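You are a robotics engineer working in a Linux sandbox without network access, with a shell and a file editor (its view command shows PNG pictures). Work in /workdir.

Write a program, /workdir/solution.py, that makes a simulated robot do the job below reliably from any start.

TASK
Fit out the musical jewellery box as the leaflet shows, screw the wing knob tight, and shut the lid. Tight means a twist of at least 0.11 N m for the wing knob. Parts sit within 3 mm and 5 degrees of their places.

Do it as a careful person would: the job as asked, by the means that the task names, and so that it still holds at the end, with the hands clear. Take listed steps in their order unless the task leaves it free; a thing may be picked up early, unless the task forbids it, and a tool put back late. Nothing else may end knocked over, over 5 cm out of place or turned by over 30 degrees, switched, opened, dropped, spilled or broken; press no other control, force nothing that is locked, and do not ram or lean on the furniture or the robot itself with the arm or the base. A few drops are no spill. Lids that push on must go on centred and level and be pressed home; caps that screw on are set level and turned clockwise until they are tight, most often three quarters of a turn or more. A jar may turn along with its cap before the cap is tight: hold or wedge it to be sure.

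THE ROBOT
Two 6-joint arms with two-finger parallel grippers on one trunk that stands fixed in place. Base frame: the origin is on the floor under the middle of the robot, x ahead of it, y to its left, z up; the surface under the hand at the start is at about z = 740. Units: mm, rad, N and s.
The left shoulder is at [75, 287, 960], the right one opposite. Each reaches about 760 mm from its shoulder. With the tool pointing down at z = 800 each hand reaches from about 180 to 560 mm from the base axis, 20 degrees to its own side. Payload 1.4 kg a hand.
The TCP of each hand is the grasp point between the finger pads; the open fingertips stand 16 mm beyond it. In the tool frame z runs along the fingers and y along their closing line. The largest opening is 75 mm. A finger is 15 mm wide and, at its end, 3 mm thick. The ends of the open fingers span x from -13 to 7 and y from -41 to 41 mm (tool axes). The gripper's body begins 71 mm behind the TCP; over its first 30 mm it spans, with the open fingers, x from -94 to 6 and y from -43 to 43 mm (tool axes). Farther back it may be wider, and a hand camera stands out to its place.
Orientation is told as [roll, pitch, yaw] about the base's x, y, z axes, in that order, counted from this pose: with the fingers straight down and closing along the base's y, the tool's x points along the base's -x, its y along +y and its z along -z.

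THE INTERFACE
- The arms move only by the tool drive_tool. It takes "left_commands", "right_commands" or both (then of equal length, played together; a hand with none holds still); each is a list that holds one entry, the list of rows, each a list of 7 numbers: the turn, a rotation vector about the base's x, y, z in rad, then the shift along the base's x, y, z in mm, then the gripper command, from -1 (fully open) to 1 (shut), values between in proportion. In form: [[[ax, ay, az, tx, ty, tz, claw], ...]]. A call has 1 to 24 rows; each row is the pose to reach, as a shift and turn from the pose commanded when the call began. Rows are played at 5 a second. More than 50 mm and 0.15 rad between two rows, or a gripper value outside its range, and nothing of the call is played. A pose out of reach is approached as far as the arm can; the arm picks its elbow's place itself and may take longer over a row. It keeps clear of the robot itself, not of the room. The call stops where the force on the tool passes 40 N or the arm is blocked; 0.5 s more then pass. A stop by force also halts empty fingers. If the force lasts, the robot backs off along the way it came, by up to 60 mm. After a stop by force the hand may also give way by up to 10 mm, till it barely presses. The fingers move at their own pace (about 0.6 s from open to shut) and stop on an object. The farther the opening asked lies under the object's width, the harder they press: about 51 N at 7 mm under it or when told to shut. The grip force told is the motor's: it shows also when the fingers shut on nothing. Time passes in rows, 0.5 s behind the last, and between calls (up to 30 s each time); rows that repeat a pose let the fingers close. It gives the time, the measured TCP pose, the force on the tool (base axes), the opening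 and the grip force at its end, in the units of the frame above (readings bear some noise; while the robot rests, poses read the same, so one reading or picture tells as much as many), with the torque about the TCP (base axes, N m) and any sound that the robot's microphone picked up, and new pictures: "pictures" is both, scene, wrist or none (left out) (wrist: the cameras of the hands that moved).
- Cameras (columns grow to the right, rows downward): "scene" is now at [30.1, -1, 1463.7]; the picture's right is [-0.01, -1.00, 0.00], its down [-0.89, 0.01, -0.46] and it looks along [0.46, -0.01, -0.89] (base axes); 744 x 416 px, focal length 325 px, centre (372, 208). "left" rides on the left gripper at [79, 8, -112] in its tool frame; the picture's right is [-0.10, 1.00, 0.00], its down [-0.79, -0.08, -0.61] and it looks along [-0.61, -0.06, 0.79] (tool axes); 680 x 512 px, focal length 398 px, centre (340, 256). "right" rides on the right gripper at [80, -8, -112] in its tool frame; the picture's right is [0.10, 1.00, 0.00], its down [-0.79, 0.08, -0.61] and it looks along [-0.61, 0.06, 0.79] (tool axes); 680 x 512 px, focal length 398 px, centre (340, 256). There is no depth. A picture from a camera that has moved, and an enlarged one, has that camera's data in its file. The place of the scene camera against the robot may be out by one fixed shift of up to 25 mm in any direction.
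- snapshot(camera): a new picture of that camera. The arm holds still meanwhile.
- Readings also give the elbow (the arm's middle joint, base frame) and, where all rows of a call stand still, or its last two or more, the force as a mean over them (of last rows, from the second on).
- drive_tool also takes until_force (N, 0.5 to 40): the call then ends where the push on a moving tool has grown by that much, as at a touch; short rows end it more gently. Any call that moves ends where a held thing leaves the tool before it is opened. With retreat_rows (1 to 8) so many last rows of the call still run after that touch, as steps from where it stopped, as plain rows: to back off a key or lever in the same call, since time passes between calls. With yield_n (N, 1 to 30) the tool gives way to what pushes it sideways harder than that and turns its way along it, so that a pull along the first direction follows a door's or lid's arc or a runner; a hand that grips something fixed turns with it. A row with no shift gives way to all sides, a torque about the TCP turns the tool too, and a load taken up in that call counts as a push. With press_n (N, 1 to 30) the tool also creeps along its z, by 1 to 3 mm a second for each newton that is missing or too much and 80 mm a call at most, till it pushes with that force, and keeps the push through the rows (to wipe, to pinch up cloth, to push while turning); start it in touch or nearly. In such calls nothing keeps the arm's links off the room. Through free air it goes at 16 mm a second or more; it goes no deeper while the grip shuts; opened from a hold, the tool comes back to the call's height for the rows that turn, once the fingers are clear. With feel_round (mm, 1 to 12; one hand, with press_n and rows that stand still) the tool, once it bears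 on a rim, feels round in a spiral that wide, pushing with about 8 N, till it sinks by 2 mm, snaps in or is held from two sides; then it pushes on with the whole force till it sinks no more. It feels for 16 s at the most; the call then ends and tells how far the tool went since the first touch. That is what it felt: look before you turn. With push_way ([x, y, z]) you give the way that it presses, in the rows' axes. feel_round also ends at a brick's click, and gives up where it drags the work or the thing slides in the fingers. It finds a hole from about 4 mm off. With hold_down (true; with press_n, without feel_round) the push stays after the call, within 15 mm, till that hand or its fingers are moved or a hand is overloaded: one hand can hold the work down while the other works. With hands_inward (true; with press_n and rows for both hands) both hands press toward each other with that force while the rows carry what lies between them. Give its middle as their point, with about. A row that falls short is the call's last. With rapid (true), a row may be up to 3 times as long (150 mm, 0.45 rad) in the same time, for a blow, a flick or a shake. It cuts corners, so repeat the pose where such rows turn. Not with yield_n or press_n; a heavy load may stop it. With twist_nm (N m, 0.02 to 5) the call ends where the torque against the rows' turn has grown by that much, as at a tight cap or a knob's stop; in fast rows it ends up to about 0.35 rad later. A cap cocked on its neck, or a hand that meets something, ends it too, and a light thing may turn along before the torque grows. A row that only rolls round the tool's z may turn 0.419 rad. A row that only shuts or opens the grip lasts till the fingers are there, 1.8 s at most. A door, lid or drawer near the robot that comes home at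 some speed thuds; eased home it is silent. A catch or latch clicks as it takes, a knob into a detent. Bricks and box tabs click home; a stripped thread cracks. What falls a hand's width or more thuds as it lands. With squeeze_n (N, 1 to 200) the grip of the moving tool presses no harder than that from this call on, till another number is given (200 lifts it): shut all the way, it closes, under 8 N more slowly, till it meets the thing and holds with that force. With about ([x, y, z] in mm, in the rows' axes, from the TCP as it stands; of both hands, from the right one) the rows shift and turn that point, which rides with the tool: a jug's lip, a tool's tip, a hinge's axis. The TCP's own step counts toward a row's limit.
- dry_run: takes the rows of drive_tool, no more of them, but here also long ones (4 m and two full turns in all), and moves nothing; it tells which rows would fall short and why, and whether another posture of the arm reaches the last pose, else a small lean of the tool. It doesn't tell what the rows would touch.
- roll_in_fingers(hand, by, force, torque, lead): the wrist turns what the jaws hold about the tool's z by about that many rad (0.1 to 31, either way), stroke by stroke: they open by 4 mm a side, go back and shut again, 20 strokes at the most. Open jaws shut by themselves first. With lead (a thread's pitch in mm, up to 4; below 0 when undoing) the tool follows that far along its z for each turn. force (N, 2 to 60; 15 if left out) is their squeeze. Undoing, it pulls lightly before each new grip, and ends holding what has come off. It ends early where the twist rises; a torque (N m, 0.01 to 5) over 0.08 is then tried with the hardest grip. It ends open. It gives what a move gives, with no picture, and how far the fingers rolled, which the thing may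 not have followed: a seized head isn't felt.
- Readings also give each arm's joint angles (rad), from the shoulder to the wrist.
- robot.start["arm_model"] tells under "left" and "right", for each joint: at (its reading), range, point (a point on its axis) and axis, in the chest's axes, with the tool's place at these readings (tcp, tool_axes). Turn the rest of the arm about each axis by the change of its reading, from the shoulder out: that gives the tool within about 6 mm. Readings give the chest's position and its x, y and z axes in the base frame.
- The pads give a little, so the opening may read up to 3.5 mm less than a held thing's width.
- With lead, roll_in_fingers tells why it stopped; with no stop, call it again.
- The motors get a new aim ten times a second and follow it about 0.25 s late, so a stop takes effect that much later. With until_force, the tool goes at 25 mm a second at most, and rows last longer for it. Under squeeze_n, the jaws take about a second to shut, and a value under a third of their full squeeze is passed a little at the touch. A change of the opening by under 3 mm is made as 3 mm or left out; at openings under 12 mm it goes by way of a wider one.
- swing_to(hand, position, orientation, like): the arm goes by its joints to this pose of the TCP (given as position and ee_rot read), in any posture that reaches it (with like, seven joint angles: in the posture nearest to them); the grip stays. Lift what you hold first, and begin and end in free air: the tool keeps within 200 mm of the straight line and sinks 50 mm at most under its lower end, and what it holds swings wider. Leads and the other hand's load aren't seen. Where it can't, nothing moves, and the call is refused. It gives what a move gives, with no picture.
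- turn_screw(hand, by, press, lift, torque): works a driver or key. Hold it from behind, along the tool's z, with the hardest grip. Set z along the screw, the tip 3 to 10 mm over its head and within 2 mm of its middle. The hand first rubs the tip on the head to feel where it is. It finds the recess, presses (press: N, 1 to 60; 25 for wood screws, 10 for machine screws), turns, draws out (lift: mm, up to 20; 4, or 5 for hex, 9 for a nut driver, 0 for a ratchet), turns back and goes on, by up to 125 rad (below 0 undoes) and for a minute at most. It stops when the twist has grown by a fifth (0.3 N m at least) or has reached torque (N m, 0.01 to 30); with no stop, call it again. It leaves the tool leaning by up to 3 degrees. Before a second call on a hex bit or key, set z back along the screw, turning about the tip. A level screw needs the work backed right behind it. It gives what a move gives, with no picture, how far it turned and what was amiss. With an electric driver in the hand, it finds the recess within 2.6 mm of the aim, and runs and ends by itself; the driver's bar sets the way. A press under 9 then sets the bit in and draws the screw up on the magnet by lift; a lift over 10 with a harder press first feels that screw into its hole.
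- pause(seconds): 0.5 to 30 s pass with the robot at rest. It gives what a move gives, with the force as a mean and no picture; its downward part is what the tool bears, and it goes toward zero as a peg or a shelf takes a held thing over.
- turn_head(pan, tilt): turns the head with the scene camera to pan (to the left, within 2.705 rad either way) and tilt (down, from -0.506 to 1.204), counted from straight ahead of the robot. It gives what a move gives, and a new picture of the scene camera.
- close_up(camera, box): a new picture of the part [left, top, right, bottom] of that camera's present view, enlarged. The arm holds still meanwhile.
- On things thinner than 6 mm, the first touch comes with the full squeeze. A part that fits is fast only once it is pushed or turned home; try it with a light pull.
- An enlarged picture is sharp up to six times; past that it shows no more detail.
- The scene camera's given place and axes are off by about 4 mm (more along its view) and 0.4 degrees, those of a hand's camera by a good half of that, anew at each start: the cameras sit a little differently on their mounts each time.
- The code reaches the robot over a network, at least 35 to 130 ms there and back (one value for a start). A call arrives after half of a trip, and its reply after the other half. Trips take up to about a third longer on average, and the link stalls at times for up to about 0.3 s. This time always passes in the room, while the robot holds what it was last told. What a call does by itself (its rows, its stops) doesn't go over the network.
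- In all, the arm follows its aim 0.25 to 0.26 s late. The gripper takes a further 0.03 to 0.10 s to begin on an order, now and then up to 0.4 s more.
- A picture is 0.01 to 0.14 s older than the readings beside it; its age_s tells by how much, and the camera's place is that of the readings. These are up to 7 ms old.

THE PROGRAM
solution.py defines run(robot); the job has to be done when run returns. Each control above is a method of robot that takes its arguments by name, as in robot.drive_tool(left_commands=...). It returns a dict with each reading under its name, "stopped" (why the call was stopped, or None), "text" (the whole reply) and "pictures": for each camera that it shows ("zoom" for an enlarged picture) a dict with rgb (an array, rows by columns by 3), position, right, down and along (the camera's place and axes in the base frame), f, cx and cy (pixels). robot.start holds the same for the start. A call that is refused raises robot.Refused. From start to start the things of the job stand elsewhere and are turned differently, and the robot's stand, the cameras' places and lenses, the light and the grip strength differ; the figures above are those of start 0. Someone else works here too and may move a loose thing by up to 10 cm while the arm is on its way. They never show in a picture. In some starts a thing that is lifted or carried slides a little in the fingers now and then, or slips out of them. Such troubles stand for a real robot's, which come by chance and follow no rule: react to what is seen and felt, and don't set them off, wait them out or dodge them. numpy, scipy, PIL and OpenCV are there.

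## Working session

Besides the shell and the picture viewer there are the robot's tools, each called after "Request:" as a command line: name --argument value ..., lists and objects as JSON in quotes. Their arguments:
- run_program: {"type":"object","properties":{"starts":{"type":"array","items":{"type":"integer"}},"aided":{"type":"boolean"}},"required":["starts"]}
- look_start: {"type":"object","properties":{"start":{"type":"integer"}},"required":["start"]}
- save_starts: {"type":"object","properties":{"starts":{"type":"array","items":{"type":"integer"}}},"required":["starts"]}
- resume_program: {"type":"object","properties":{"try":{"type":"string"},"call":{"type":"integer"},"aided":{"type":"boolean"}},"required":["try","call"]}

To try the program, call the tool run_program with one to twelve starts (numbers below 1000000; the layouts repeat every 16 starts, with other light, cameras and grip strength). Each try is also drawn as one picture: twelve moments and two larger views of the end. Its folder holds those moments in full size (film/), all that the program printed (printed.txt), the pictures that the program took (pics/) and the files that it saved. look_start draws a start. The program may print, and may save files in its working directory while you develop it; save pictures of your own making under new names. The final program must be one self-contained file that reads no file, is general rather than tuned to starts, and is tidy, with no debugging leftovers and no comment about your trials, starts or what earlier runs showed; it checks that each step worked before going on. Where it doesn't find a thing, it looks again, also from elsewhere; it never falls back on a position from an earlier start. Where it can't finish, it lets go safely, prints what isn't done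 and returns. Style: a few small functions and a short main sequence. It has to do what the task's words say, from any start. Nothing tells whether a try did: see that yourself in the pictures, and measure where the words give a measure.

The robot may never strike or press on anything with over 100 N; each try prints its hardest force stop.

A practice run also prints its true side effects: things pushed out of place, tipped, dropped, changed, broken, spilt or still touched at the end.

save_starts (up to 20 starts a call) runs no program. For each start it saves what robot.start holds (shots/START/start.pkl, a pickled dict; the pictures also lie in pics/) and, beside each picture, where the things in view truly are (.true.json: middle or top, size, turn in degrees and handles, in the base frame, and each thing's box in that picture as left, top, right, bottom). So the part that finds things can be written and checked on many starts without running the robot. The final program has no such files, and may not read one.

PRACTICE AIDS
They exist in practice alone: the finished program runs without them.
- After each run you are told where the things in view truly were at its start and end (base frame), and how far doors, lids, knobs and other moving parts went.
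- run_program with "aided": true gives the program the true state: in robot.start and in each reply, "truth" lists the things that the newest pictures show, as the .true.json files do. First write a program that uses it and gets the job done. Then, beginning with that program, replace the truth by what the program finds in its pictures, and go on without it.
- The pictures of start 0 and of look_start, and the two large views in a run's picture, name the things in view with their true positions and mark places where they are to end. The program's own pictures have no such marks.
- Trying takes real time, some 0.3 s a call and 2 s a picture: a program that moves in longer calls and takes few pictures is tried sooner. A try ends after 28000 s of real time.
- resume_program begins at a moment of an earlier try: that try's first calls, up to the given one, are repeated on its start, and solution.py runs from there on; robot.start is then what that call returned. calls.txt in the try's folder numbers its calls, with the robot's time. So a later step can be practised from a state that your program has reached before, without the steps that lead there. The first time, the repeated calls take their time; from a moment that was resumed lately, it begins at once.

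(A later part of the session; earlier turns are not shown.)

Request:
run_program --starts '[88,81,85,93,80]' --aided true

```text
start 88: the program ran to its end; ended at 763 s after 466 calls; force stops 0; side effects: none; picture: runs/047_start88/film.png
truly, at the start (base frame, mm): jewellery box middle [273.0, -66.0, 757.0], turned -70.0 degrees; long divider middle [348.0, 232.0, 761.0], turned -7.0 degrees; short divider middle [343.0, 187.0, 761.0], turned -7.0 degrees; short divider middle [337.0, 142.0, 761.0], turned -7.0 degrees; music movement middle [205.0, -253.0, 757.0], turned 28.0 degrees; movement cover middle [289.0, 324.0, 756.0], turned 6.0 degrees; ring roll middle [498.0, 77.0, 757.0], turned -176.0 degrees; ring roll middle [431.0, -335.0, 757.0], turned -79.0 degrees; ring roll middle [345.0, -269.0, 757.0], turned -59.0 degrees; watch pillow middle [450.0, -223.0, 757.0], turned -45.0 degrees; watch pillow middle [516.0, -389.0, 757.0], turned 9.0 degrees; earring pad middle [198.0, -435.0, 755.0], turned -61.0 degrees; wing knob middle [197.0, 132.0, 746.0], turned 12.0 degrees; jewellery box glass lid middle [399.0, -21.0, 753.0], turned to 180.0 degrees (shut 0.0, open 180.0); divider rack middle [343.0, 187.0, 748.0], turned -97.0 degrees; parts rest middle [314.0, 326.0, 747.0], turned 6.0 degrees
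truly, at the end (base frame, mm): jewellery box middle [272.0, -65.0, 757.0], turned -70.0 degrees; long divider middle [271.0, -65.0, 759.0], turned -70.0 degrees; short divider middle [260.0, -32.0, 759.0], turned 20.0 degrees; short divider middle [283.0, -98.0, 759.0], turned -161.0 degrees; music movement middle [299.0, -55.0, 763.0], turned -70.0 degrees; movement cover middle [298.0, -54.0, 771.0], turned -71.0 degrees; ring roll middle [498.0, 77.0, 757.0], turned -176.0 degrees; ring roll middle [431.0, -335.0, 757.0], turned -79.0 degrees; ring roll middle [345.0, -269.0, 757.0], turned -59.0 degrees; watch pillow middle [450.0, -223.0, 757.0], turned -45.0 degrees; watch pillow middle [516.0, -389.0, 757.0], turned 9.0 degrees; earring pad middle [198.0, -435.0, 755.0], turned -61.0 degrees; wing knob middle [199.0, 131.0, 746.0], turned 33.0 degrees; card drawer middle [288.0, 504.0, 755.0], turned -87.0 degrees; card drawer middle [288.0, 615.0, 755.0], turned -94.0 degrees; parts rest middle [314.0, 326.0, 747.0], turned 6.0 degrees
truly, parts that move: jewellery box glass lid turns from 0 (shut) to 180 (open) degrees: 180 at the start, 180 to 180 on the way, 180 at the end
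the fingers missed the wing knob
a move was cut short: row 4 (row 4: the arm would meet the robot's body; short by 5.0 mm and 0.0 rad)
a move was cut short: row 1 (row 1: the arm would meet the robot's body; short by 10.0 mm and 0.035 rad)
a move was cut short: row 1 (row 1: the arm would meet the robot's body; short by 18.0 mm and 0.052 rad)
a move was cut short: row 1 (row 1: the arm would meet the robot's body; short by 14.0 mm and 0.017 rad)
a move was cut short: row 1 (row 1: the arm would meet the robot's body; short by 17.0 mm and 0.052 rad)
left: ['screw on the wing knob', 'fit the ring roll', 'fit the ring roll', 'fit the ring roll', 'fit the earring pad', 'fit the pillow', 'fit the pillow', 'shut the lid', 'put the box back']

start 81: the program ran to its end; ended at 935 s after 606 calls; force stops 0; side effects: none; picture: runs/047_start81/film.png
truly, at the start (base frame, mm): jewellery box middle [396.0, -146.0, 757.0], turned -88.0 degrees; long divider middle [308.0, 95.0, 761.0], turned 4.0 degrees; short divider middle [311.0, 50.0, 761.0], turned 4.0 degrees; short divider middle [314.0, 5.0, 761.0], turned 4.0 degrees; music movement middle [377.0, -441.0, 757.0], turned 125.0 degrees; movement cover middle [295.0, 251.0, 756.0], turned 24.0 degrees; ring roll middle [254.0, -191.0, 757.0], turned -143.0 degrees; ring roll middle [243.0, -55.0, 757.0], turned 59.0 degrees; ring roll middle [199.0, -496.0, 757.0], turned -44.0 degrees; watch pillow middle [405.0, -340.0, 757.0], turned 46.0 degrees; watch pillow middle [251.0, -401.0, 757.0], turned 40.0 degrees; earring pad middle [512.0, -414.0, 755.0], turned -5.0 degrees; wing knob middle [515.0, 143.0, 746.0], turned -45.0 degrees; divider rack middle [311.0, 50.0, 748.0], turned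 -86.0 degrees; parts rest middle [318.0, 261.0, 747.0], turned 24.0 degrees; jewellery box glass lid middle [530.0, -141.0, 753.0], turned to 180.0 degrees (shut 0.0, open 180.0)
truly, at the end (base frame, mm): jewellery box middle [358.0, -268.0, 757.0], turned -97.0 degrees; long divider middle [357.0, -268.0, 759.0], turned 83.0 degrees; short divider middle [362.0, -233.0, 759.0], turned -7.0 degrees; short divider middle [353.0, -302.0, 759.0], turned -7.0 degrees; music movement middle [330.0, -416.0, 757.0], turned -34.0 degrees; movement cover middle [342.0, -410.0, 772.0], turned 101.0 degrees; ring roll middle [254.0, -191.0, 757.0], turned -143.0 degrees; ring roll middle [243.0, -55.0, 757.0], turned 59.0 degrees; ring roll middle [199.0, -496.0, 757.0], turned -44.0 degrees; watch pillow middle [398.0, -418.0, 757.0], turned 83.0 degrees; watch pillow middle [247.0, -403.0, 757.0], turned 36.0 degrees; earring pad middle [506.0, -427.0, 755.0], turned -7.0 degrees; wing knob middle [293.0, -404.0, 754.0], turned 84.0 degrees
truly, parts that move: jewellery box glass lid turns from 0 (shut) to 180 (open) degrees: 180 at the start, 180 to 180 on the way, 180 at the end
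the wing knob does not go in
the wing knob does not go in
the wing knob is not where it was
the box is not where it was
the box is not where it was
the box is not where it was
the box is not where it was
the box is not where it was
the box is not where it was
the box is not where it was
the box is not where it was
the box is not where it was
left: ['screw on the wing knob', 'fit the ring roll', 'fit the ring roll', 'fit the ring roll', 'fit the earring pad', 'fit the pillow', 'fit the pillow', 'shut the lid', 'put the box back']

start 85: the program ran to its end; ended at 150 s after 102 calls; force stops 0; side effects: none; picture: runs/047_start85/film.png
truly, at the start (base frame, mm): jewellery box middle [362.0, -155.0, 757.0], turned -80.0 degrees; long divider middle [279.0, 104.0, 761.0], turned -24.0 degrees; short divider middle [260.0, 63.0, 761.0], turned -24.0 degrees; short divider middle [242.0, 22.0, 761.0], turned -24.0 degrees; movement cover middle [227.0, 229.0, 756.0], turned -2.0 degrees; ring roll middle [311.0, -351.0, 757.0], turned 53.0 degrees; ring roll middle [277.0, -488.0, 757.0], turned 50.0 degrees; ring roll middle [182.0, -360.0, 757.0], turned 114.0 degrees; watch pillow middle [407.0, -359.0, 757.0], turned 96.0 degrees; watch pillow middle [192.0, -282.0, 757.0], turned -106.0 degrees; earring pad middle [389.0, -470.0, 755.0], turned 57.0 degrees; wing knob middle [419.0, 143.0, 746.0], turned -164.0 degrees; divider rack middle [260.0, 63.0, 748.0], turned -114.0 degrees; parts rest middle [252.0, 228.0, 747.0], turned -2.0 degrees; jewellery box glass lid middle [495.0, -131.0, 753.0], turned to 180.0 degrees (shut 0.0, open 180.0); leaflet middle [684.0, -155.0, 873.0], turned -90.0 degrees
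truly, at the end (base frame, mm): jewellery box middle [362.0, -155.0, 757.0], turned -80.0 degrees; long divider middle [361.0, -156.0, 759.0], turned 100.0 degrees; short divider middle [258.0, 59.0, 761.0], turned -25.0 degrees; short divider middle [389.0, 59.0, 753.0], turned -59.0 degrees; music movement middle [203.0, -537.0, 757.0], turned -107.0 degrees; movement cover middle [227.0, 229.0, 756.0], turned -2.0 degrees; ring roll middle [311.0, -351.0, 757.0], turned 53.0 degrees; ring roll middle [277.0, -488.0, 757.0], turned 50.0 degrees; ring roll middle [182.0, -360.0, 757.0], turned 114.0 degrees; watch pillow middle [407.0, -359.0, 757.0], turned 96.0 degrees; watch pillow middle [192.0, -282.0, 757.0], turned -106.0 degrees; earring pad middle [389.0, -470.0, 755.0], turned 57.0 degrees; wing knob middle [419.0, 143.0, 746.0], turned -164.0 degrees; card drawer middle [288.0, 515.0, 755.0], turned -94.0 degrees; card drawer middle [288.0, 404.0, 755.0], turned -87.0 degrees; ring pad middle [420.0, 515.0, 751.0], turned -93.0 degrees
truly, parts that move: jewellery box glass lid turns from 0 (shut) to 180 (open) degrees: 180 at the start, 180 to 180 on the way, 180 at the end
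no hand can move the short divider
no hand can move the short divider
no hand can move the short divider
no hand can move the short divider
no hand can move the short divider
no hand can move the short divider
left: ['fit the short divider', 'fit the short divider', 'fit the movement', 'fit the cover', 'screw on the wing knob', 'fit the ring roll', 'fit the ring roll', 'fit the ring roll', 'fit the earring pad', 'fit the pillow', 'fit the pillow', 'shut the lid', 'put the box back']

start 93: the program ran to its end; ended at 1910 s after 1527 calls; force stops 0; side effects: none; picture: runs/047_start93/film.png
truly, at the start (base frame, mm): jewellery box middle [300.0, -145.0, 757.0], turned -90.0 degrees; long divider middle [292.0, 111.0, 761.0], turned 10.0 degrees; short divider middle [300.0, 66.0, 761.0], turned 10.0 degrees; short divider middle [308.0, 22.0, 761.0], turned 10.0 degrees; music movement middle [216.0, -541.0, 757.0], turned 65.0 degrees; movement cover middle [316.0, 247.0, 756.0], turned 5.0 degrees; ring roll middle [452.0, -344.0, 757.0], turned -64.0 degrees; ring roll middle [336.0, -351.0, 757.0], turned -5.0 degrees; ring roll middle [347.0, -454.0, 757.0], turned 105.0 degrees; watch pillow middle [201.0, -346.0, 757.0], turned 70.0 degrees; watch pillow middle [441.0, -466.0, 757.0], turned -73.0 degrees; earring pad middle [566.0, -394.0, 755.0], turned 4.0 degrees; wing knob middle [470.0, 222.0, 746.0], turned -11.0 degrees; divider rack middle [300.0, 66.0, 748.0], turned -80.0 degrees; jewellery box glass lid middle [435.0, -144.0, 753.0], turned to 180.0 degrees (shut 0.0, open 180.0); parts rest middle [341.0, 249.0, 747.0], turned 5.0 degrees
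truly, at the end (base frame, mm): jewellery box middle [300.0, -144.0, 757.0], turned -90.0 degrees; long divider middle [311.0, -146.0, 763.0], turned 90.0 degrees; short divider middle [300.0, -108.0, 773.0], turned 0.0 degrees; short divider middle [299.0, -176.0, 781.0], turned 2.0 degrees; music movement middle [216.0, -541.0, 757.0], turned 65.0 degrees; movement cover middle [316.0, 247.0, 756.0], turned 5.0 degrees; ring roll middle [452.0, -344.0, 757.0], turned -64.0 degrees; ring roll middle [336.0, -351.0, 757.0], turned -5.0 degrees; ring roll middle [347.0, -454.0, 757.0], turned 105.0 degrees; watch pillow middle [201.0, -346.0, 757.0], turned 70.0 degrees; watch pillow middle [441.0, -466.0, 757.0], turned -73.0 degrees; earring pad middle [566.0, -394.0, 755.0], turned 4.0 degrees; wing knob middle [470.0, 222.0, 746.0], turned -11.0 degrees; card drawer middle [288.0, 516.0, 755.0], turned -94.0 degrees; card drawer middle [288.0, 405.0, 755.0], turned -87.0 degrees; ring pad middle [420.0, 515.0, 751.0], turned -93.0 degrees
truly, parts that move: jewellery box glass lid turns from 0 (shut) to 180 (open) degrees: 180 at the start, 180 to 180 on the way, 180 at the end
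the long divider does not go in
the short divider does not go in
the short divider does not go in
the short divider does not go in
the short divider does not go in
the short divider does not go in
the box is not where it was
the box is not where it was
the box is not where it was
the box is not where it was
the box is not where it was
the box is not where it was
left: ['fit the short divider', 'fit the movement', 'fit the cover', 'screw on the wing knob', 'fit the ring roll', 'fit the ring roll', 'fit the ring roll', 'fit the earring pad', 'fit the pillow', 'fit the pillow', 'shut the lid', 'put the box back']

start 80: the program ran to its end; ended at 1226 s after 601 calls; force stops 0; side effects: none; picture: runs/047_start80/film.png
truly, at the start (base frame, mm): jewellery box middle [440.0, -55.0, 757.0], turned -90.0 degrees; long divider middle [332.0, 202.0, 761.0], turned 15.0 degrees; short divider middle [344.0, 158.0, 761.0], turned 15.0 degrees; short divider middle [355.0, 115.0, 761.0], turned 15.0 degrees; music movement middle [434.0, -292.0, 757.0], turned 152.0 degrees; movement cover middle [355.0, 349.0, 756.0], turned -22.0 degrees; ring roll middle [604.0, -331.0, 757.0], turned -26.0 degrees; ring roll middle [295.0, -402.0, 757.0], turned -42.0 degrees; watch pillow middle [287.0, -101.0, 757.0], turned -46.0 degrees; watch pillow middle [425.0, -212.0, 757.0], turned 14.0 degrees; earring pad middle [579.0, -244.0, 755.0], turned -44.0 degrees; divider rack middle [344.0, 158.0, 748.0], turned -75.0 degrees; parts rest middle [378.0, 339.0, 747.0], turned -22.0 degrees; jewellery box glass lid middle [575.0, -55.0, 753.0], turned to 180.0 degrees (shut 0.0, open 180.0)
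truly, at the end (base frame, mm): jewellery box middle [440.0, -55.0, 757.0], turned -90.0 degrees; long divider middle [429.0, -50.0, 763.0], turned -89.0 degrees; short divider middle [343.0, 160.0, 761.0], turned 15.0 degrees; short divider middle [355.0, 116.0, 761.0], turned 15.0 degrees; music movement middle [434.0, -292.0, 757.0], turned 152.0 degrees; movement cover middle [355.0, 349.0, 756.0], turned -22.0 degrees; ring roll middle [604.0, -331.0, 757.0], turned -26.0 degrees; ring roll middle [295.0, -402.0, 757.0], turned -42.0 degrees; ring roll middle [615.0, -398.0, 757.0], turned -105.0 degrees; watch pillow middle [287.0, -101.0, 757.0], turned -46.0 degrees; watch pillow middle [425.0, -212.0, 757.0], turned 14.0 degrees; earring pad middle [579.0, -244.0, 755.0], turned -44.0 degrees; wing knob middle [509.0, 225.0, 746.0], turned 23.0 degrees; card drawer middle [388.0, 504.0, 755.0], turned -87.0 degrees; card drawer middle [388.0, 615.0, 755.0], turned -94.0 degrees; parts rest middle [378.0, 339.0, 747.0], turned -22.0 degrees
truly, parts that move: jewellery box glass lid turns from 0 (shut) to 180 (open) degrees: 180 at the start, 180 to 180 on the way, 180 at the end
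a move was cut short: stopped in row 1 (left hand): the held thing left the tool; the commanded pose is now the measured one
no long divider is to be seen
no long divider is to be seen
no long divider is to be seen
no long divider is to be seen
no long divider is to be seen
left: ['fit the long divider', 'fit the short divider', 'fit the short divider', 'fit the movement', 'fit the cover', 'screw on the wing knob', 'fit the ring roll', 'fit the ring roll', 'fit the ring roll', 'fit the earring pad', 'fit the pillow', 'fit the pillow', 'shut the lid', 'put the box back']
```

```bash
cd /workdir; sed -n 1,60p runs/047_start93/notes.txt | cut -c1-150; echo; sed -n 1,40p runs/047_start80/notes.txt | cut -c1-150
```

```text
0 0s CHECKPOINT 0 0
0 0s STEP fit the long divider
13 13s survey []
18 35s learn left 0.69 [3.2 -13.3 5.9 -2.5 -0.8 0.4]
25 50s learn right 0.71 [9.3 8.5 2.0 2.1 0.1 -4.7]
25 50s way long divider 1.44 [('right', 0, 5.1, 37.1, 0), ('right', 0, 5.1, 21.1, 0)]
30 60s sight rack 0.65 [-1.7 3.4 3.0 0.9 0.1 -0.1]
32 62s sight long divider 0.68 [-1.5 1.2 -0.3 -0.0 0.1 0.0]
40 70s seize 4.20 5.10
43 74s slid 0.49 0.52 [1.5 -0.1 -4.3 0.2 0.4 -0.3]
43 74s held 0.49 [-1.0 -0.0 -1.3 0.2 -1.7 -0.1]
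43 74s way long divider 0.82 [('right', False, 5.1, 0, 0), ('right', 2, 5.1, 21.1, 0)]
46 80s held 0.61 [-0.7 -0.0 -1.5 0.2 -1.4 -0.1]
46 80s sight box 0.69 [-2.0 0.3 -2.7 -0.7 0.0 0.1]
49 83s held 0.61 [-0.7 0.0 -1.4 0.3 -1.4 -0.2]
49 83s sight box 0.69 [0.0 0.2 0.0 -0.1 0.0 -0.2]
53 88s peck [5.4 4.8 11.5 1.5 -1.7 0.1] [-3.4 -5.2 -7.0 -1.6 1.2 0.1] 4.90
66 102s peck [4.3 3.7 8.6 1.1 -1.4 0.1] [-2.3 -2.0 -6.6 -0.9 0.7 0.1] 5.40
75 113s peck [5.2 4.4 10.4 1.3 -1.6 -0.0] [-4.6 -3.8 -6.7 -1.4 1.2 0.2] 4.90
80 119s peck [5.3 4.5 11.2 1.5 -1.8 -0.2] [-4.7 -4.2 -6.9 -1.4 1.2 -0.1] 4.30
87 127s peck [4.3 3.8 8.3 1.3 -1.7 0.0] [-4.2 -4.4 -7.1 -1.4 0.9 0.2] 4.40
89 129s held 0.63 [-0.5 -0.0 -1.1 0.3 -0.1 -0.1]
89 129s sight box 0.70 [-0.1 0.6 0.5 0.0 0.0 -0.4]
98 139s peck [3.8 3.3 8.2 0.7 -1.0 -0.1] [-4.0 -3.9 -7.2 -1.9 1.3 0.2] 5.50
102 144s peck [5.1 3.7 9.5 0.9 -1.3 0.0] [-0.9 -1.1 -7.0 -1.0 0.8 -0.1] 5.00
107 151s peck [4.4 3.8 9.2 0.9 -1.0 -0.0] [-4.4 -3.4 -6.6 -1.5 1.7 0.2] 4.80
115 160s peck [4.5 4.1 9.0 1.1 -1.3 0.1] [-3.8 -3.2 -6.9 -1.3 1.2 0.2] 5.30
120 167s peck [5.0 3.7 9.7 1.4 -1.7 0.1] [-1.6 -3.5 -6.8 -1.0 0.6 -0.1] 5.30
122 168s held 0.61 [-0.4 -0.0 -1.0 0.4 1.0 -0.1]
122 168s sight box 0.69 [0.4 0.6 0.1 -0.0 0.1 -0.3]
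126 174s peck [5.3 3.8 9.8 0.8 -1.2 -0.1] [-2.9 -3.6 -5.9 -1.3 1.4 -0.2] 5.10
130 179s peck [5.5 4.3 10.5 1.1 -1.8 0.1] [-2.2 -3.7 -6.3 -1.2 0.6 -0.1] 5.30
144 194s peck [2.7 3.2 6.5 0.9 -1.1 0.1] [-4.3 -3.4 -7.0 -1.3 1.1 0.2] 5.60
149 200s peck [4.9 3.8 9.1 1.2 -1.5 -0.1] [-4.2 -3.4 -7.0 -1.1 1.1 -0.0] 4.60
155 208s peck [4.0 3.6 8.6 1.4 -1.7 0.1] [-4.6 -2.8 -6.6 -0.8 0.7 0.2] 4.60
157 209s held 0.63 [-0.5 -0.0 -1.0 0.5 1.9 -0.1]
157 209s sight box 0.70 [0.0 1.0 -0.0 -0.0 -0.0 0.1]
170 223s peck [4.9 4.3 8.8 1.1 -1.4 0.2] [-1.0 0.3 -5.8 -0.7 0.6 0.1] 4.70
181 235s peck [5.1 3.7 8.9 1.0 -1.3 0.1] [-0.3 -1.3 -3.3 -0.7 0.8 -0.0] 8.20
186 242s peck [5.1 4.2 9.5 1.0 -1.2 -0.3] [-2.3 -3.5 -6.0 -1.7 1.1 -0.0] 5.20
189 246s peck [4.7 3.8 8.6 0.6 -0.9 0.2] [-2.9 -3.4 -7.4 -1.9 1.8 0.2] 4.40
192 251s peck [5.3 3.7 9.9 1.2 -1.7 -0.1] [-3.3 -4.2 -7.6 -1.2 0.8 -0.0] 4.80
192 251s TROUBLE the long divider does not go in
193 251s TRUTH lid [180.0] [([302.0, -143.0, 757.0], -90.0)]
195 253s held 0.60 [-0.6 0.0 -0.6 0.4 2.3 -0.0]
195 253s way long divider 9.13 [('right', False, 5.1, 0, 0), ('right', 2, 5.1, 21.1, 0)]
198 257s held 0.61 [-0.7 0.0 -0.5 0.4 2.3 -0.0]
198 257s sight box 0.71 [1.1 -1.2 -0.9 0.1 -0.1 -0.1]
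201 260s held 0.63 [-0.6 0.0 -0.6 0.4 2.4 -0.1]
201 260s sight box 0.70 [0.6 0.6 0.2 -0.1 -0.0 -0.2]
206 266s peck [5.5 4.6 10.4 1.2 -1.4 -0.2] [-3.6 -3.0 -6.1 -1.1 1.3 -0.2] 4.10
212 273s peck [5.0 3.5 9.2 1.1 -1.5 0.0] [-2.8 -2.3 -7.5 -1.1 1.0 0.1] 5.40
220 283s peck [5.1 4.4 10.0 1.2 -1.6 0.1] [-5.0 -3.0 -7.4 -1.2 1.4 0.2] 3.00
226 290s peck [4.8 3.7 8.5 1.2 -1.6 0.1] [-4.6 -3.3 -8.0 -1.3 1.1 0.3] 4.70
229 294s peck [4.3 3.7 9.1 1.3 -1.7 -0.0] [-4.9 -2.8 -6.8 -0.7 1.0 0.2] 3.60
231 296s held 0.68 [-0.9 0.0 -0.3 0.5 2.9 -0.1]
231 296s sight box 0.71 [-0.2 0.7 0.7 -0.0 0.1 -0.3]
239 305s peck [4.3 2.7 7.5 0.6 -0.7 -0.1] [-4.8 -4.1 -8.7 -1.5 2.0 0.0] 2.70
240 307s down 0 [-4.0 -2.9 7.9 -1.1 0.7 -0.1]
241 309s down 3 [-4.3 -2.7 7.6 -1.0 0.8 -0.1]

0 0s CHECKPOINT 0 0
0 0s STEP fit the long divider
13 13s survey []
18 32s learn left 0.72 [-21.0 0.1 0.5 -0.6 0.7 -1.2]
25 47s learn right 0.72 [-22.0 0.7 -2.7 -0.7 1.2 0.6]
25 47s way long divider 6.44 [('left', 20, 5.1, 37.1, 0), ('left', 20, 5.1, 21.1, 0)]
31 62s sight rack 0.66 [-2.5 3.1 -1.1 0.7 0.3 0.2]
33 65s sight long divider 0.69 [-1.1 -0.7 0.4 0.1 0.1 -0.1]
40 72s seize 4.00 5.10
43 76s held 0.69 [-0.8 -0.0 -0.2 -0.3 -0.2 0.0]
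43 76s way long divider 3.17 [('left', False, 5.1, 0, 0), ('left', 20, 5.1, 21.1, 0)]
46 83s held 0.70 [-0.8 0.0 -0.1 -0.3 -0.1 0.1]
46 83s sight box 0.70 [-3.5 -2.6 0.7 -1.0 -0.2 -0.0]
49 87s held 0.74 [-0.7 -0.0 -0.2 -0.3 -0.1 0.1]
49 87s sight box 0.70 [0.8 -0.5 1.3 -0.2 -0.1 0.1]
57 97s STOPPED stopped in row 1 (left hand): the held thing left the tool; the commanded pose is now the measured one
58 97s TROUBLE a move was cut short: stopped in row 1 (left hand): the held thing left the tool; the commanded pose is now the measured one
59 97s TRUTH lid [180.0] [([440.0, -55.0, 757.0], -90.0)]
74 110s survey ['long divider']
78 126s learn left 0.66 [-2.0 0.3 -2.1 0.5 0.2 0.1]
84 141s learn right 0.73 [-0.1 0.0 -0.5 0.0 0.1 0.0]
96 150s survey ['long divider']
100 166s learn left 0.69 [0.4 -0.5 -0.1 -0.1 -0.1 -0.1]
106 181s learn right 0.73 [0.4 0.0 0.4 0.1 -0.1 -0.0]
108 185s scan right [454. -60.] ['long divider']
112 195s scan left [200. 450.] ['long divider']
114 199s scan left [260. 350.] ['long divider']
117 208s scan left [260. 250.] ['long divider']
119 211s scan left [260. 150.] ['long divider']
121 214s scan left [260.  50.] ['long divider']
126 230s scan right [260. -50.] ['long divider']
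128 233s scan right [ 260. -150.] ['long divider']
130 236s scan right [ 260. -250.] ['long divider']
133 244s scan right [ 260. -350.] ['long divider']
135 248s scan right [ 200. -450.] ['long divider']
138 255s scan left [380. 450.] ['long divider']
140 259s scan left [380. 300.] ['long divider']
142 262s scan left [380. 150.] ['long divider']
144 267s scan left [380.   0.] ['long divider']
149 281s scan right [ 380. -150.] ['long divider']
```

```bash
cd /workdir; sed -n 1,70p runs/047_start85/notes.txt | grep -v peck | cut -c1-150 | head -44
```

```text
0 0s CHECKPOINT 0 0
0 0s STEP fit the long divider
13 12s survey []
18 32s learn left 0.71 [-9.1 -6.0 4.2 0.6 -2.2 -0.3]
24 47s learn right 0.66 [-22.7 -11.1 -7.6 -1.5 3.5 0.7]
24 47s way long divider 1.15 [('right', 0, 5.1, 37.1, 0), ('right', 0, 5.1, 21.1, 0)]
28 55s sight rack 0.63 [-4.9 0.8 2.3 0.5 -0.1 -0.2]
30 57s sight long divider 0.66 [-1.6 0.6 0.1 -0.0 -0.1 0.2]
34 62s seize 3.80 5.10
37 66s held 0.66 [0.3 -0.1 -0.5 0.5 0.2 0.2]
37 66s way long divider 0.83 [('right', False, 5.1, 0, 0), ('right', 1, 5.1, 21.1, 0)]
41 74s held 0.69 [0.3 -0.0 -0.6 0.5 0.1 0.2]
41 74s sight box 0.67 [-2.5 -1.6 -2.6 -0.3 0.2 -0.3]
44 77s held 0.71 [0.4 0.0 -0.6 0.4 0.2 0.1]
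44 77s sight box 0.67 [0.6 0.0 0.1 -0.1 -0.2 0.0]
51 86s down 0 [-0.9 -0.3 0.4 -0.0 0.1 0.1]
53 87s held 0.77 [0.3 0.1 -0.4 0.3 0.0 0.1]
53 87s sight box 0.63 [-0.6 1.3 0.1 0.0 -0.1 0.1]
53 87s release [-0.5 -1.0 0.2 0.1 0.4 0.0]
59 96s sight box 0.64 [-0.0 -1.1 0.1 -0.2 0.3 -0.3]
59 96s inspect long divider 0.81 [-0.6 -0.9 0.9 -0.2 -0.1 0.1]
59 96s proud 1.29
60 96s TRUTH long divider [ 0.8 -1.2 19. ] 0 {'tilt': 0, 'foot_top_z': [746.0, 772.0]}
60 96s CHECKPOINT 1 60
60 96s STEP fit the short divider
60 96s way short divider 1.04 [('right', 0, 5.1, 37.1, 0), ('right', 0, 5.1, 21.1, 0)]
64 104s sight rack 0.61 [-3.0 -4.2 1.7 0.2 -0.2 -0.3]
66 106s sight short divider 0.44 [12.1 -6.2 0.2 0.2 0.0 0.5]
72 114s seize 4.20 5.10
75 117s slid 0.44 0.72 [12.3 0.0 1.1 0.8 -0.3 0.1]
75 117s held 0.72 [0.0 0.0 0.0 0.0 0.0 0.0]
75 117s way short divider inf None
75 117s way short divider inf None
75 117s TROUBLE no hand can move the short divider
76 117s TRUTH lid [] [([362.0, -155.0, 757.0], -80.0)]
78 120s held 0.64 [0.1 0.0 -0.4 -0.2 0.1 -0.1]
78 120s way short divider inf None
78 120s way short divider inf None
78 120s TROUBLE no hand can move the short divider
79 120s TRUTH lid [] [([362.0, -155.0, 757.0], -80.0)]
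81 122s held 0.73 [0.1 0.0 -0.4 -0.2 0.1 -0.0]
81 122s way short divider inf None
81 122s way short divider inf None
81 122s TROUBLE no hand can move the short divider
```

```bash
cd /workdir && wc -l src/*.py && cat build.sh && ls runs | tail -20
```

```text
    72 src/a_geom.py
    99 src/b_shape.py
   188 src/c_fit.py
    77 src/d_models.py
    62 src/e_arm.py
    85 src/e_kit.py
   221 src/f_hand.py
   167 src/g_find.py
    65 src/h_plan.py
   199 src/i_bench.py
   363 src/j_moves.py
    92 src/k_knob.py
   268 src/l_lid.py
   112 src/m_main.py
  2070 total
#!/bin/bash
cd /workdir; cat src/*.py dev/link.py "$@" > solution.py; python3 -c "import ast;ast.parse(open('/workdir/solution.py').read())"
042_start43
042_start47
043_start43
044_start43
045_start52
045_start54
045_start59
045_start63
046_start64
046_start65
046_start67
046_start69
046_start72
046_start77
047_start80
047_start81
047_start85
047_start88
047_start93
tmp
```

```bash
cd /workdir && cat src/j_moves.py
```

```text
# ---------------------------------------------------------------- choosing how to move a thing

@dataclass
class Hold:
    """A way for a hand to hold a thing at a place."""
    cost: float
    hand: Hand
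    grasp: np.ndarray  # the tool's pose on the thing
    width: float
    place: np.ndarray = None
    gap: float = 0  # how far the fingers can open there
    rise: float = 0  # how far over the place the thing has to be let go
    askew: np.ndarray = None  # the tool's pose on the thing before that turns in between the closing fingers


def grasps(pinches, leans, shifts):
    """The poses of the tool for these pinches, each with the width between the pads."""
    return [(T @ move(shift, 0, -6 * abs(np.sin(lean))) @ turn('y', lean) @ turn('z', flip) @ move(z=-TIP), width)
            for (T, width), shift, lean, flip in product(pinches, shifts, np.radians(leans), (0, np.pi))]


def holds(bench, thing, place, choice, spares, margin, drop=0, skew=0):
    """The ways to hold the thing at a place, or up to drop over it, with the fingers opened by one of the spares.

    skew turns the tool about the vertical. Ways like those that have failed cost more."""
    for hand, (grasp, width) in product(bench.hands, choice):
        T = nudge(place @ grasp @ move(z=TIP), np.array([0, 0, 0, 0, 0, skew])) @ move(z=-TIP)
        cost = effort(hand, T) if tilt(T) < 75 * DEG else np.inf
        itself = [] if hand.load else [(thing.kind.shape, raised(place, LIFT))]
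        if cost < np.inf and clearance(raised(place @ grasp, LIFT), width + 3, itself) > 0.5:
            obstacles = bench.obstacles(hand, thing)
            cost += sum(3 / (1 + norm(between(T, M) * (0.01, 0.01, 0.01, 4, 4, 4)) ** 2) for h, M in thing.failures if h is hand)
            for rise, spare in product(np.arange(drop + 1), spares):
                gap = min(width + spare, 75)
                if (all(clearance(raised(T, rise), opening, obstacles) > margin for opening in (gap, width, (gap + width) / 2))
                        and clearance(raised(T, LIFT), gap, itself) > 1 and clearance(raised(T, LIFT), gap, obstacles[:2]) > 3):
                    yield Hold(cost + (rise / 10) ** 2 + 4 / spare + 4 * abs(skew), hand, grasp, width, place, gap, rise,
                               inv(place) @ T)
                    break


def meeting(giver, taker):
    """The cost and the pose of a thing in the air that passes from one hold to the other."""
    if clearance(raised(taker.grasp, 2 * TABLE), taker.width + 16,
                 [(gripper(round(giver.width + 10)), raised(giver.grasp, 2 * TABLE))]) < 3.5:
        return np.inf, None
    left, right = (hold.grasp[:3, 2] for hold in sorted((giver, taker), key=lambda hold: hold.hand.side))
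    level = np.eye(4)
    level[:3, :3] = Rotation.align_vectors([(0, 0, -1), (0, 1, 0)], [left + right, right - left])[0].as_matrix()
    poses = [flat(340, 0, yaw, TABLE + 160) @ turn('y', pitch) @ turn('x', lean) @ level
             for yaw, pitch, lean in product((0, -0.4, 0.4), (0, -0.4), (0, -0.3, 0.3))]
    costs = [sum(effort(hold.hand, T @ hold.grasp, (0,)) for hold in (giver, taker)) / 8 for T in poses]
    return min(costs), poses[np.argmin(costs)]


def cheapest(picks, puts):
    """The cost of the best way from one of the picks to one of the puts, and that way: pick, meeting and put."""
    best = np.inf, None
    for pick, put in sorted(product(picks, puts), key=lambda pair: pair[0].cost + pair[1].cost):
        cost = pick.cost + put.cost
        if pick.hand is put.hand and pick.grasp is put.grasp and cost < best[0]:
            best = cost, (pick, None, put)
        elif pick.hand is not put.hand and cost + 8 < best[0] and -0.85 < pick.grasp[:3, 2] @ put.grasp[:3, 2] < 0.3:
            awkward, T = meeting(pick, put)
            best = min(best, (cost + 8 + awkward, (pick, T, put)), key=lambda item: item[0])
    return best


def seatings(bench, thing, seat, choice, margin):
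    """The ways to hold a thing at its seat, from which it can be given its twist."""
    kind, puts = thing.kind, []
    for yaw in np.linspace(0, 2 * np.pi, 12 if kind.twist else 1 + kind.twofold, endpoint=False):
        for put in holds(bench, thing, bench.box.pose @ seat @ turn('z', yaw), choice, (16, 7), margin, kind.drop):
            twisted = [put.hand.solve(put.place @ turn('z', -kind.twist * share) @ put.grasp) for share in (0.5, 1)]
            sight = apply(put.place @ put.grasp, put.hand.mount[:3, 3]) - put.place[:3, 3]
            if min(map(leeway, twisted)) > 0.04:
                puts.append(replace(put, cost=3 * put.cost + bool(kind.twist) * (norm(sight[:2]) / sight[2]) ** 2))
    return sorted(puts, key=lambda put: put.cost)


def stopovers(bench, thing, choice, puts, limit):
    """The ways to set a thing down on the table, from where it gets to one of the puts at a cost under limit."""
    easy = [put for hand in bench.hands for put in islice((put for put in puts if put.hand is hand), 4)]
    for (x, y), yaw in product(bench.spots(thing, 5), np.radians(range(0, 360, 30))):
        onward = cheapest(holds(bench, thing, flat(x, y, yaw), [(put.grasp, put.width) for put in easy], (20,), 3), easy)[0]
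        for stop in holds(bench, thing, flat(x, y, yaw), choice if onward < limit else [], (16, 8), 2, 4 * bool(bench.holding(thing))):
            yield replace(stop, cost=stop.cost / 2 + onward + 2)


def way_for(bench, thing, seat):
    """The next move that brings the thing to its seat: straight there, or to a handier spot on the table first."""
    kind, hand, best = thing.kind, bench.holding(thing), (np.inf, None)
    plain = grasps(kind.pinches, range(-50, 51, 10), [0])
    fine = grasps(kind.pinches + kind.odd_pinches, range(-100, 101, 10) if thing.fallen else range(-70, 71, 5), {-kind.play, 0, kind.play})
    for choice, skews, spares in ((plain, [0], (32, 20, 13, 8)), (fine, [0], (32, 20, 13, 8)), (fine, (-0.5, -0.25, 0.25, 0.5), (24, 14))):
        picks = [Hold(0, hand, inv(hand.held), hand.width)] if hand else [
            pick for skew in skews for pick in holds(bench, thing, thing.pose, choice, spares, 2.5, skew=skew)]
        taken = list({id(pick.grasp): (pick.grasp, pick.width) for pick in picks}.values())
        puts = seatings(bench, thing, seat, choice + taken * bool(hand), -1 if hand and choice is fine else 0.5) if picks else []
        best = min(best, cheapest(picks, puts), key=lambda item: item[0])
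        if puts and kind.stands and best[0] > puts[0].cost + 5 + 2 * bool(hand):
            stops = stopovers(bench, thing, taken + plain * bool(kind.twist or thing.fallen), puts, best[0] - 3)
            best = min(best, cheapest(picks, list(stops)), key=lambda item: item[0])
        note('way', kind.name, best[0], best[1] and [(h.hand.side, h.place is not None and round(tilt(h.place @ h.grasp) / DEG), h.width, h.gap, int(h.rise)) for h in best[1][::2]])
        if best[0] < 16 or hand and choice is fine:
            break
    if not best[1]:
        thing.pose = None
        raise Trouble(f'no hand can move the {kind.name}')
    return best[1]


# ---------------------------------------------------------------- moving things

ROUNDS = [[(0, 0), (a, b), (-a, -b), (-b, a), (b, -a)] for a, b in ((1.1, 0), (1.1, 1.1), (2.3, 0), (2, 2))]  # mm aside


def take(bench, thing, hold):
    """Picks a thing up."""
    hand = hold.hand
    hand.grip(hold.gap)
    bench.reach(hand, thing.pose @ hold.askew)
    for height, seen, reach in ((50, thing.holder or thing, 25), (10, thing, 5)):
        hand.glide(raised(thing.pose @ hold.askew, height))
        bench.sight(hand, seen, reach)
    T = thing.pose @ hold.askew
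    hand.glide(T, 5)
    hand.settle(T, 1.2)
    hand.seize(thing, hold)
    thing.holder = None
    hand.glide(raised(hand.pose, 12), 4)
    hand.glide(raised(T, LIFT))
    hand.check_load(hand.look())


def feel_for_foot(hand):
    """Brings the fingertips, nearly shut round the knob's wings, up against its foot, whose distance the camera can't tell."""
    ray = (0, 0, TIP) - hand.mount[:3, 3]
    for _ in range(4):
        hand.grip(7)
        if hand.gap < 9:
            break
        hand.grip(20)
        hand.glide(hand.pose @ move(*-6 * ray / norm(ray)), 2)
    before = hand.pose
    hand.glide(hand.pose @ move(*9 * ray / norm(ray)), 2)
    note('foot', _, (inv(before) @ hand.pose)[:3, 3])


def pass_over(bench, pick, meet, put):
    """Passes the load from one hand to the other."""
    giver, taker, thing = pick.hand, put.hand, pick.hand.load
    bench.park(taker)
    bench.go(giver, meet @ inv(giver.held))
    giver.check_load(giver.look())
    pose = giver.pose @ giver.held
    shape = joined((giver.form, move()), (Shape(fingers(giver.gap + 1, FINGER[:3]), 50), inv(giver.held)), step=1.5)
    taker.grip(min(put.width + 16, 75))
    bench.go(taker, pose @ put.grasp @ move(z=-70))
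    for back, reach in ((45, 15), (18, 4)):
        taker.glide(pose @ put.grasp @ move(z=-back), 6)
        view = taker.look()
        view.pose = taker.pose @ taker.mount
        T, support = locate(view, shape, pose, reach * np.array([0.6, 0.6, 0.6, 0.002, 0.002, 0.002]), reach)
        note('pass', support, between(pose, T))
        pose = T
        if support < 0.22:
            raise Trouble(f'the {thing.kind.name} is not to be seen in the {giver.side} hand')
    taker.glide(pose @ put.grasp, 3)
    taker.settle(pose @ put.grasp, 1)
    if thing.kind.twist and put.width < 6:
        feel_for_foot(taker)
        put = replace(put, grasp=raised(put.grasp, -2))
    taker.seize(thing, replace(put, askew=put.grasp))
    giver.load = None
    giver.grip(min(pick.width + 12, 75))
    giver.glide(giver.pose @ move(z=-50), 6)
    bench.park(giver)
    taker.check_load(taker.look())


def let_go(hand, gap):
    """Opens the fingers and draws them up; fingers that are hemmed in give way and come up a little first."""
    hand.slacken()
    hand.load = None
    for _ in range(4):
        hand.grip(gap)
        if hand.gap > gap - 4:
            break
        note('hemmed', hand.gap, gap)
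        hand.grip(hand.gap - 5)
        hand.glide(raised(hand.pose, 7), 3)
    hand.glide(raised(hand.pose, 10), 4)
    hand.rise(40)


def set_down(bench, hold):
    """Sets the load down on the table."""
    hand, thing = hold.hand, hold.hand.load
    bench.reach(hand, hold.place @ inv(hand.held))
    hand.check_load(hand.look())
    T = hold.place @ inv(hand.held)
    hand.glide(raised(T, 10))
    hand.glide(raised(T, -3), 3)
    thing.pose = hold.place
    let_go(hand, hold.gap)


def beside(hand, place, x, y):
    """The place, shifted along and across the view of the hand's camera."""
    across = hand.pose[:2, 1] / norm(hand.pose[:2, 1])
    return move(x * across[1] + y * across[0], y * across[1] - x * across[0]) @ place


def enter(bench, hand, seat, asides):
    """Pecks with the load at its opening, each time a little aside and away from an end that has caught; true once it is in."""
    rim, away = raised(bench.box.pose @ seat, hand.load.kind.entry), move()
    for aside in asides:
        height = hand.peck(away @ beside(hand, rim, *aside), 7)
        x, y, _ = hand.reading('torque')
        if height + 20 * np.hypot(x, y) < -3.5:
            return True
        away = move(*np.clip((3 * y, -3 * x), -0.9, 0.9))
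    return False


def thread_on(bench, hand, seat, asides):
    """Finds the stud with the knob and turns that as far as the arm allows; true if it has stayed on."""
    rim = raised(bench.box.pose @ seat, WING_KNOB.entry)
    error, ray = hand.peck(beside(hand, rim, 0, 4), 7), hand.held[:3, 3] - hand.mount[:3, 3]
    if abs(error) > 5.5:
        return False
    hand.held = hand.grasped = move(*ray * error / -(hand.pose[2, :3] @ ray)) @ hand.held
    if not any(hand.peck(beside(hand, rim, *aside)) < -1.1 for aside in asides):
        return False
    spy(bench, hand, 'in')
    axis = flat(*(hand.pose @ hand.held)[:2, 3], heading(rim), rim[2, 3] - 2.5)
    path, beyond = (list(takewhile(lambda q: leeway(q) > 0.04, (hand.solve(axis @ turn('z', angle) @ inv(hand.held))
                                                                for angle in np.radians(angles))))
                    for angles in (range(0, -181, -5), range(5, 31, 5)))
    hand.follow(path, 2.5)
    bench.sight(hand, bench.box, 6)
    off = between(bench.box.pose @ seat, hand.pose @ hand.held)
    note('thread', 5 * len(path) - 5, off, hand.reading('contact_force'))
    spy(bench, hand, 'turned')
    if norm(np.cross(off[:3], hand.pose[:3, :3] @ ray)) < 3 * norm(ray):
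        return True
    hand.follow(path[::-1] + beyond)
    return False


def push_down(bench, hand, seat, rise):
    """Takes the load, which is in its opening, down to that height over its seat, and pushes lightly if it sticks."""
    for press in (0, 3):
        hand.glide(raised(bench.box.pose @ seat @ inv(hand.held), rise - 1), 3, press)
        note('down', press, between(bench.box.pose @ seat, hand.pose @ hand.held))
        if (hand.pose @ hand.held - bench.box.pose @ seat)[2, 3] < max(rise + 2.5, hand.load.kind.drop):
            break
    hand.slacken()
    bench.sight(hand, bench.box, 4)
    off = between(bench.box.pose @ seat, hand.pose @ hand.held)
    note('release', off)
    if hand.load.kind.stands and (off[2] > rise + 7 or norm(off[3:]) > 8 * DEG):
        raise Trouble(f'the {hand.load.kind.name} has caught on its way in')


def bring_in(bench, hold):
    """Lowers the load into the box and lets it go there."""
    hand, thing, kind = hold.hand, hold.hand.load, hold.hand.load.kind
    seat, high = inv(bench.box.pose) @ hold.place, max(kind.entry + 24, 46)
    outward = np.sign(round(seat[0, 3] + BAY)) * (kind is RING_ROLL)  # an outer roll goes in free and then hugs its wall

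    def tool(height):
        return raised(bench.box.pose @ seat @ inv(hand.held), height)

    bench.reach(hand, tool(0))
    hand.glide(tool(high))
    bench.sight(hand, bench.box, 15)
    hand.glide(tool(high - 8), 5)
    for asides in ROUNDS:
        hand.glide(tool(kind.entry + 11), 5)
        bench.sight(hand, bench.box, 4)
        if (thread_on if kind.twist else enter)(bench, hand, move(-2.5 * outward) @ seat, asides):
            break
    else:
        raise Trouble(f'the {kind.name} does not go in')
    if kind.twist:
        seat = flat(*seat[:2, 3], heading(inv(bench.box.pose) @ hand.pose @ hand.held), seat[2, 3])
    rolls = [0] if kind.stands else (1.1, -1.1, 0.7, -0.7)  # a divider's tilt shows only from the side
    lookout = min((tool(50) @ turn('z', roll) for roll in rolls), key=lambda T: effort(hand, T, [0]))
    thing.slot, thing.lookout = seat, (hand, inv(bench.box.pose) @ lookout)
    thing.holder = None if kind.stands else bench.box
    if not kind.twist:
        push_down(bench, hand, move(2 * outward) @ seat, hold.rise)
    thing.holder, thing.pose = bench.box, bench.box.pose @ seat
    let_go(hand, hold.gap)


def press_home(bench, thing, found):
    """Presses a part that sits askew down at its highest spot, and strokes it toward its seat."""
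    hand, lookout = thing.lookout
    corners = thing.kind.shape.corners
    spots = [(*corners[:, :2].max(0) * 0.6 * signs, corners[:, 2].max()) for signs in product(BOTH, BOTH)]
    spot = max(spots, key=lambda spot: apply(found, spot)[2])
    top, home = apply(found, spot), apply(thing.pose, spot)
    T = bench.box.pose @ lookout
    T = move(*top - apply(T, (0, 0, TIP))) @ raised(T, 6 * np.sin(tilt(T)))
    stroke = (home - top) * (1.5, 1.5, 1)
    hand.grip(0, SOFT)
    hand.glide(raised(T, 12))
    hand.glide(raised(T, -3), 3)
    hand.glide(raised(hand.pose, -1), 3, 4)
    hand.glide(move(*stroke) @ T, 1.5, 4)
    note('pressed', top - home, apply(hand.pose, (0, 0, TIP)) - home)
    hand.slacken()
    hand.glide(raised(hand.pose, 15), 4)
    hand.rise(25)
    hand.grip(60)


def secure(bench, thing):
    """Sees whether a part sits well in the box and presses it home if not; false if it has to be fetched anew."""
    (hand, lookout), corners = thing.lookout, thing.kind.shape.corners
    for count in range(4):
        if norm(between(hand.pose, bench.box.pose @ lookout) * (1, 1, 1, 80, 80, 80)) > 25:
            bench.park(bench.other(hand))
            bench.go(hand, bench.box.pose @ lookout)
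        found, support = bench.inspect(hand, thing)
        proud = (apply(found, corners) - apply(thing.pose, corners))[:, 2].max()
        note('proud', proud)
        tell(bench, thing)
        if support > 0.35 and proud < thing.kind.proud * (1 + 0.25 * count):
            return True
        if support < 0.35 or count == 3 or thing.kind is WORKS or proud > 15 and not thing.kind.stands:
            break
        press_home(bench, thing, found)
    thing.holder, thing.pose, thing.fallen = None, found if support > 0.35 else None, True
    return False


def fit(bench, kind, seat):
    """Brings a thing of this kind to its seat in the box."""
    for _ in range(14):
        thing = bench.seated(kind, seat) or bench.fetchable(kind)
        if thing.holder is bench.box:
            if secure(bench, thing):
                return thing
            continue
        pick, meet, put = way_for(bench, thing, seat)
        hold, failures = put if pick.hand.load else pick, thing.failures
        thing.failures += ((hold.hand, hold.place @ hold.askew),)  # till the move is through
        if not pick.hand.load:
            take(bench, thing, pick)
        elif meet is not None:
            pass_over(bench, pick, meet, put)
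        elif put.place[2, 3] < TABLE + 2:
            set_down(bench, put)
        else:
            bring_in(bench, put)
        thing.failures = failures
    raise Trouble(f'the {kind.name} does not get to its seat')
```

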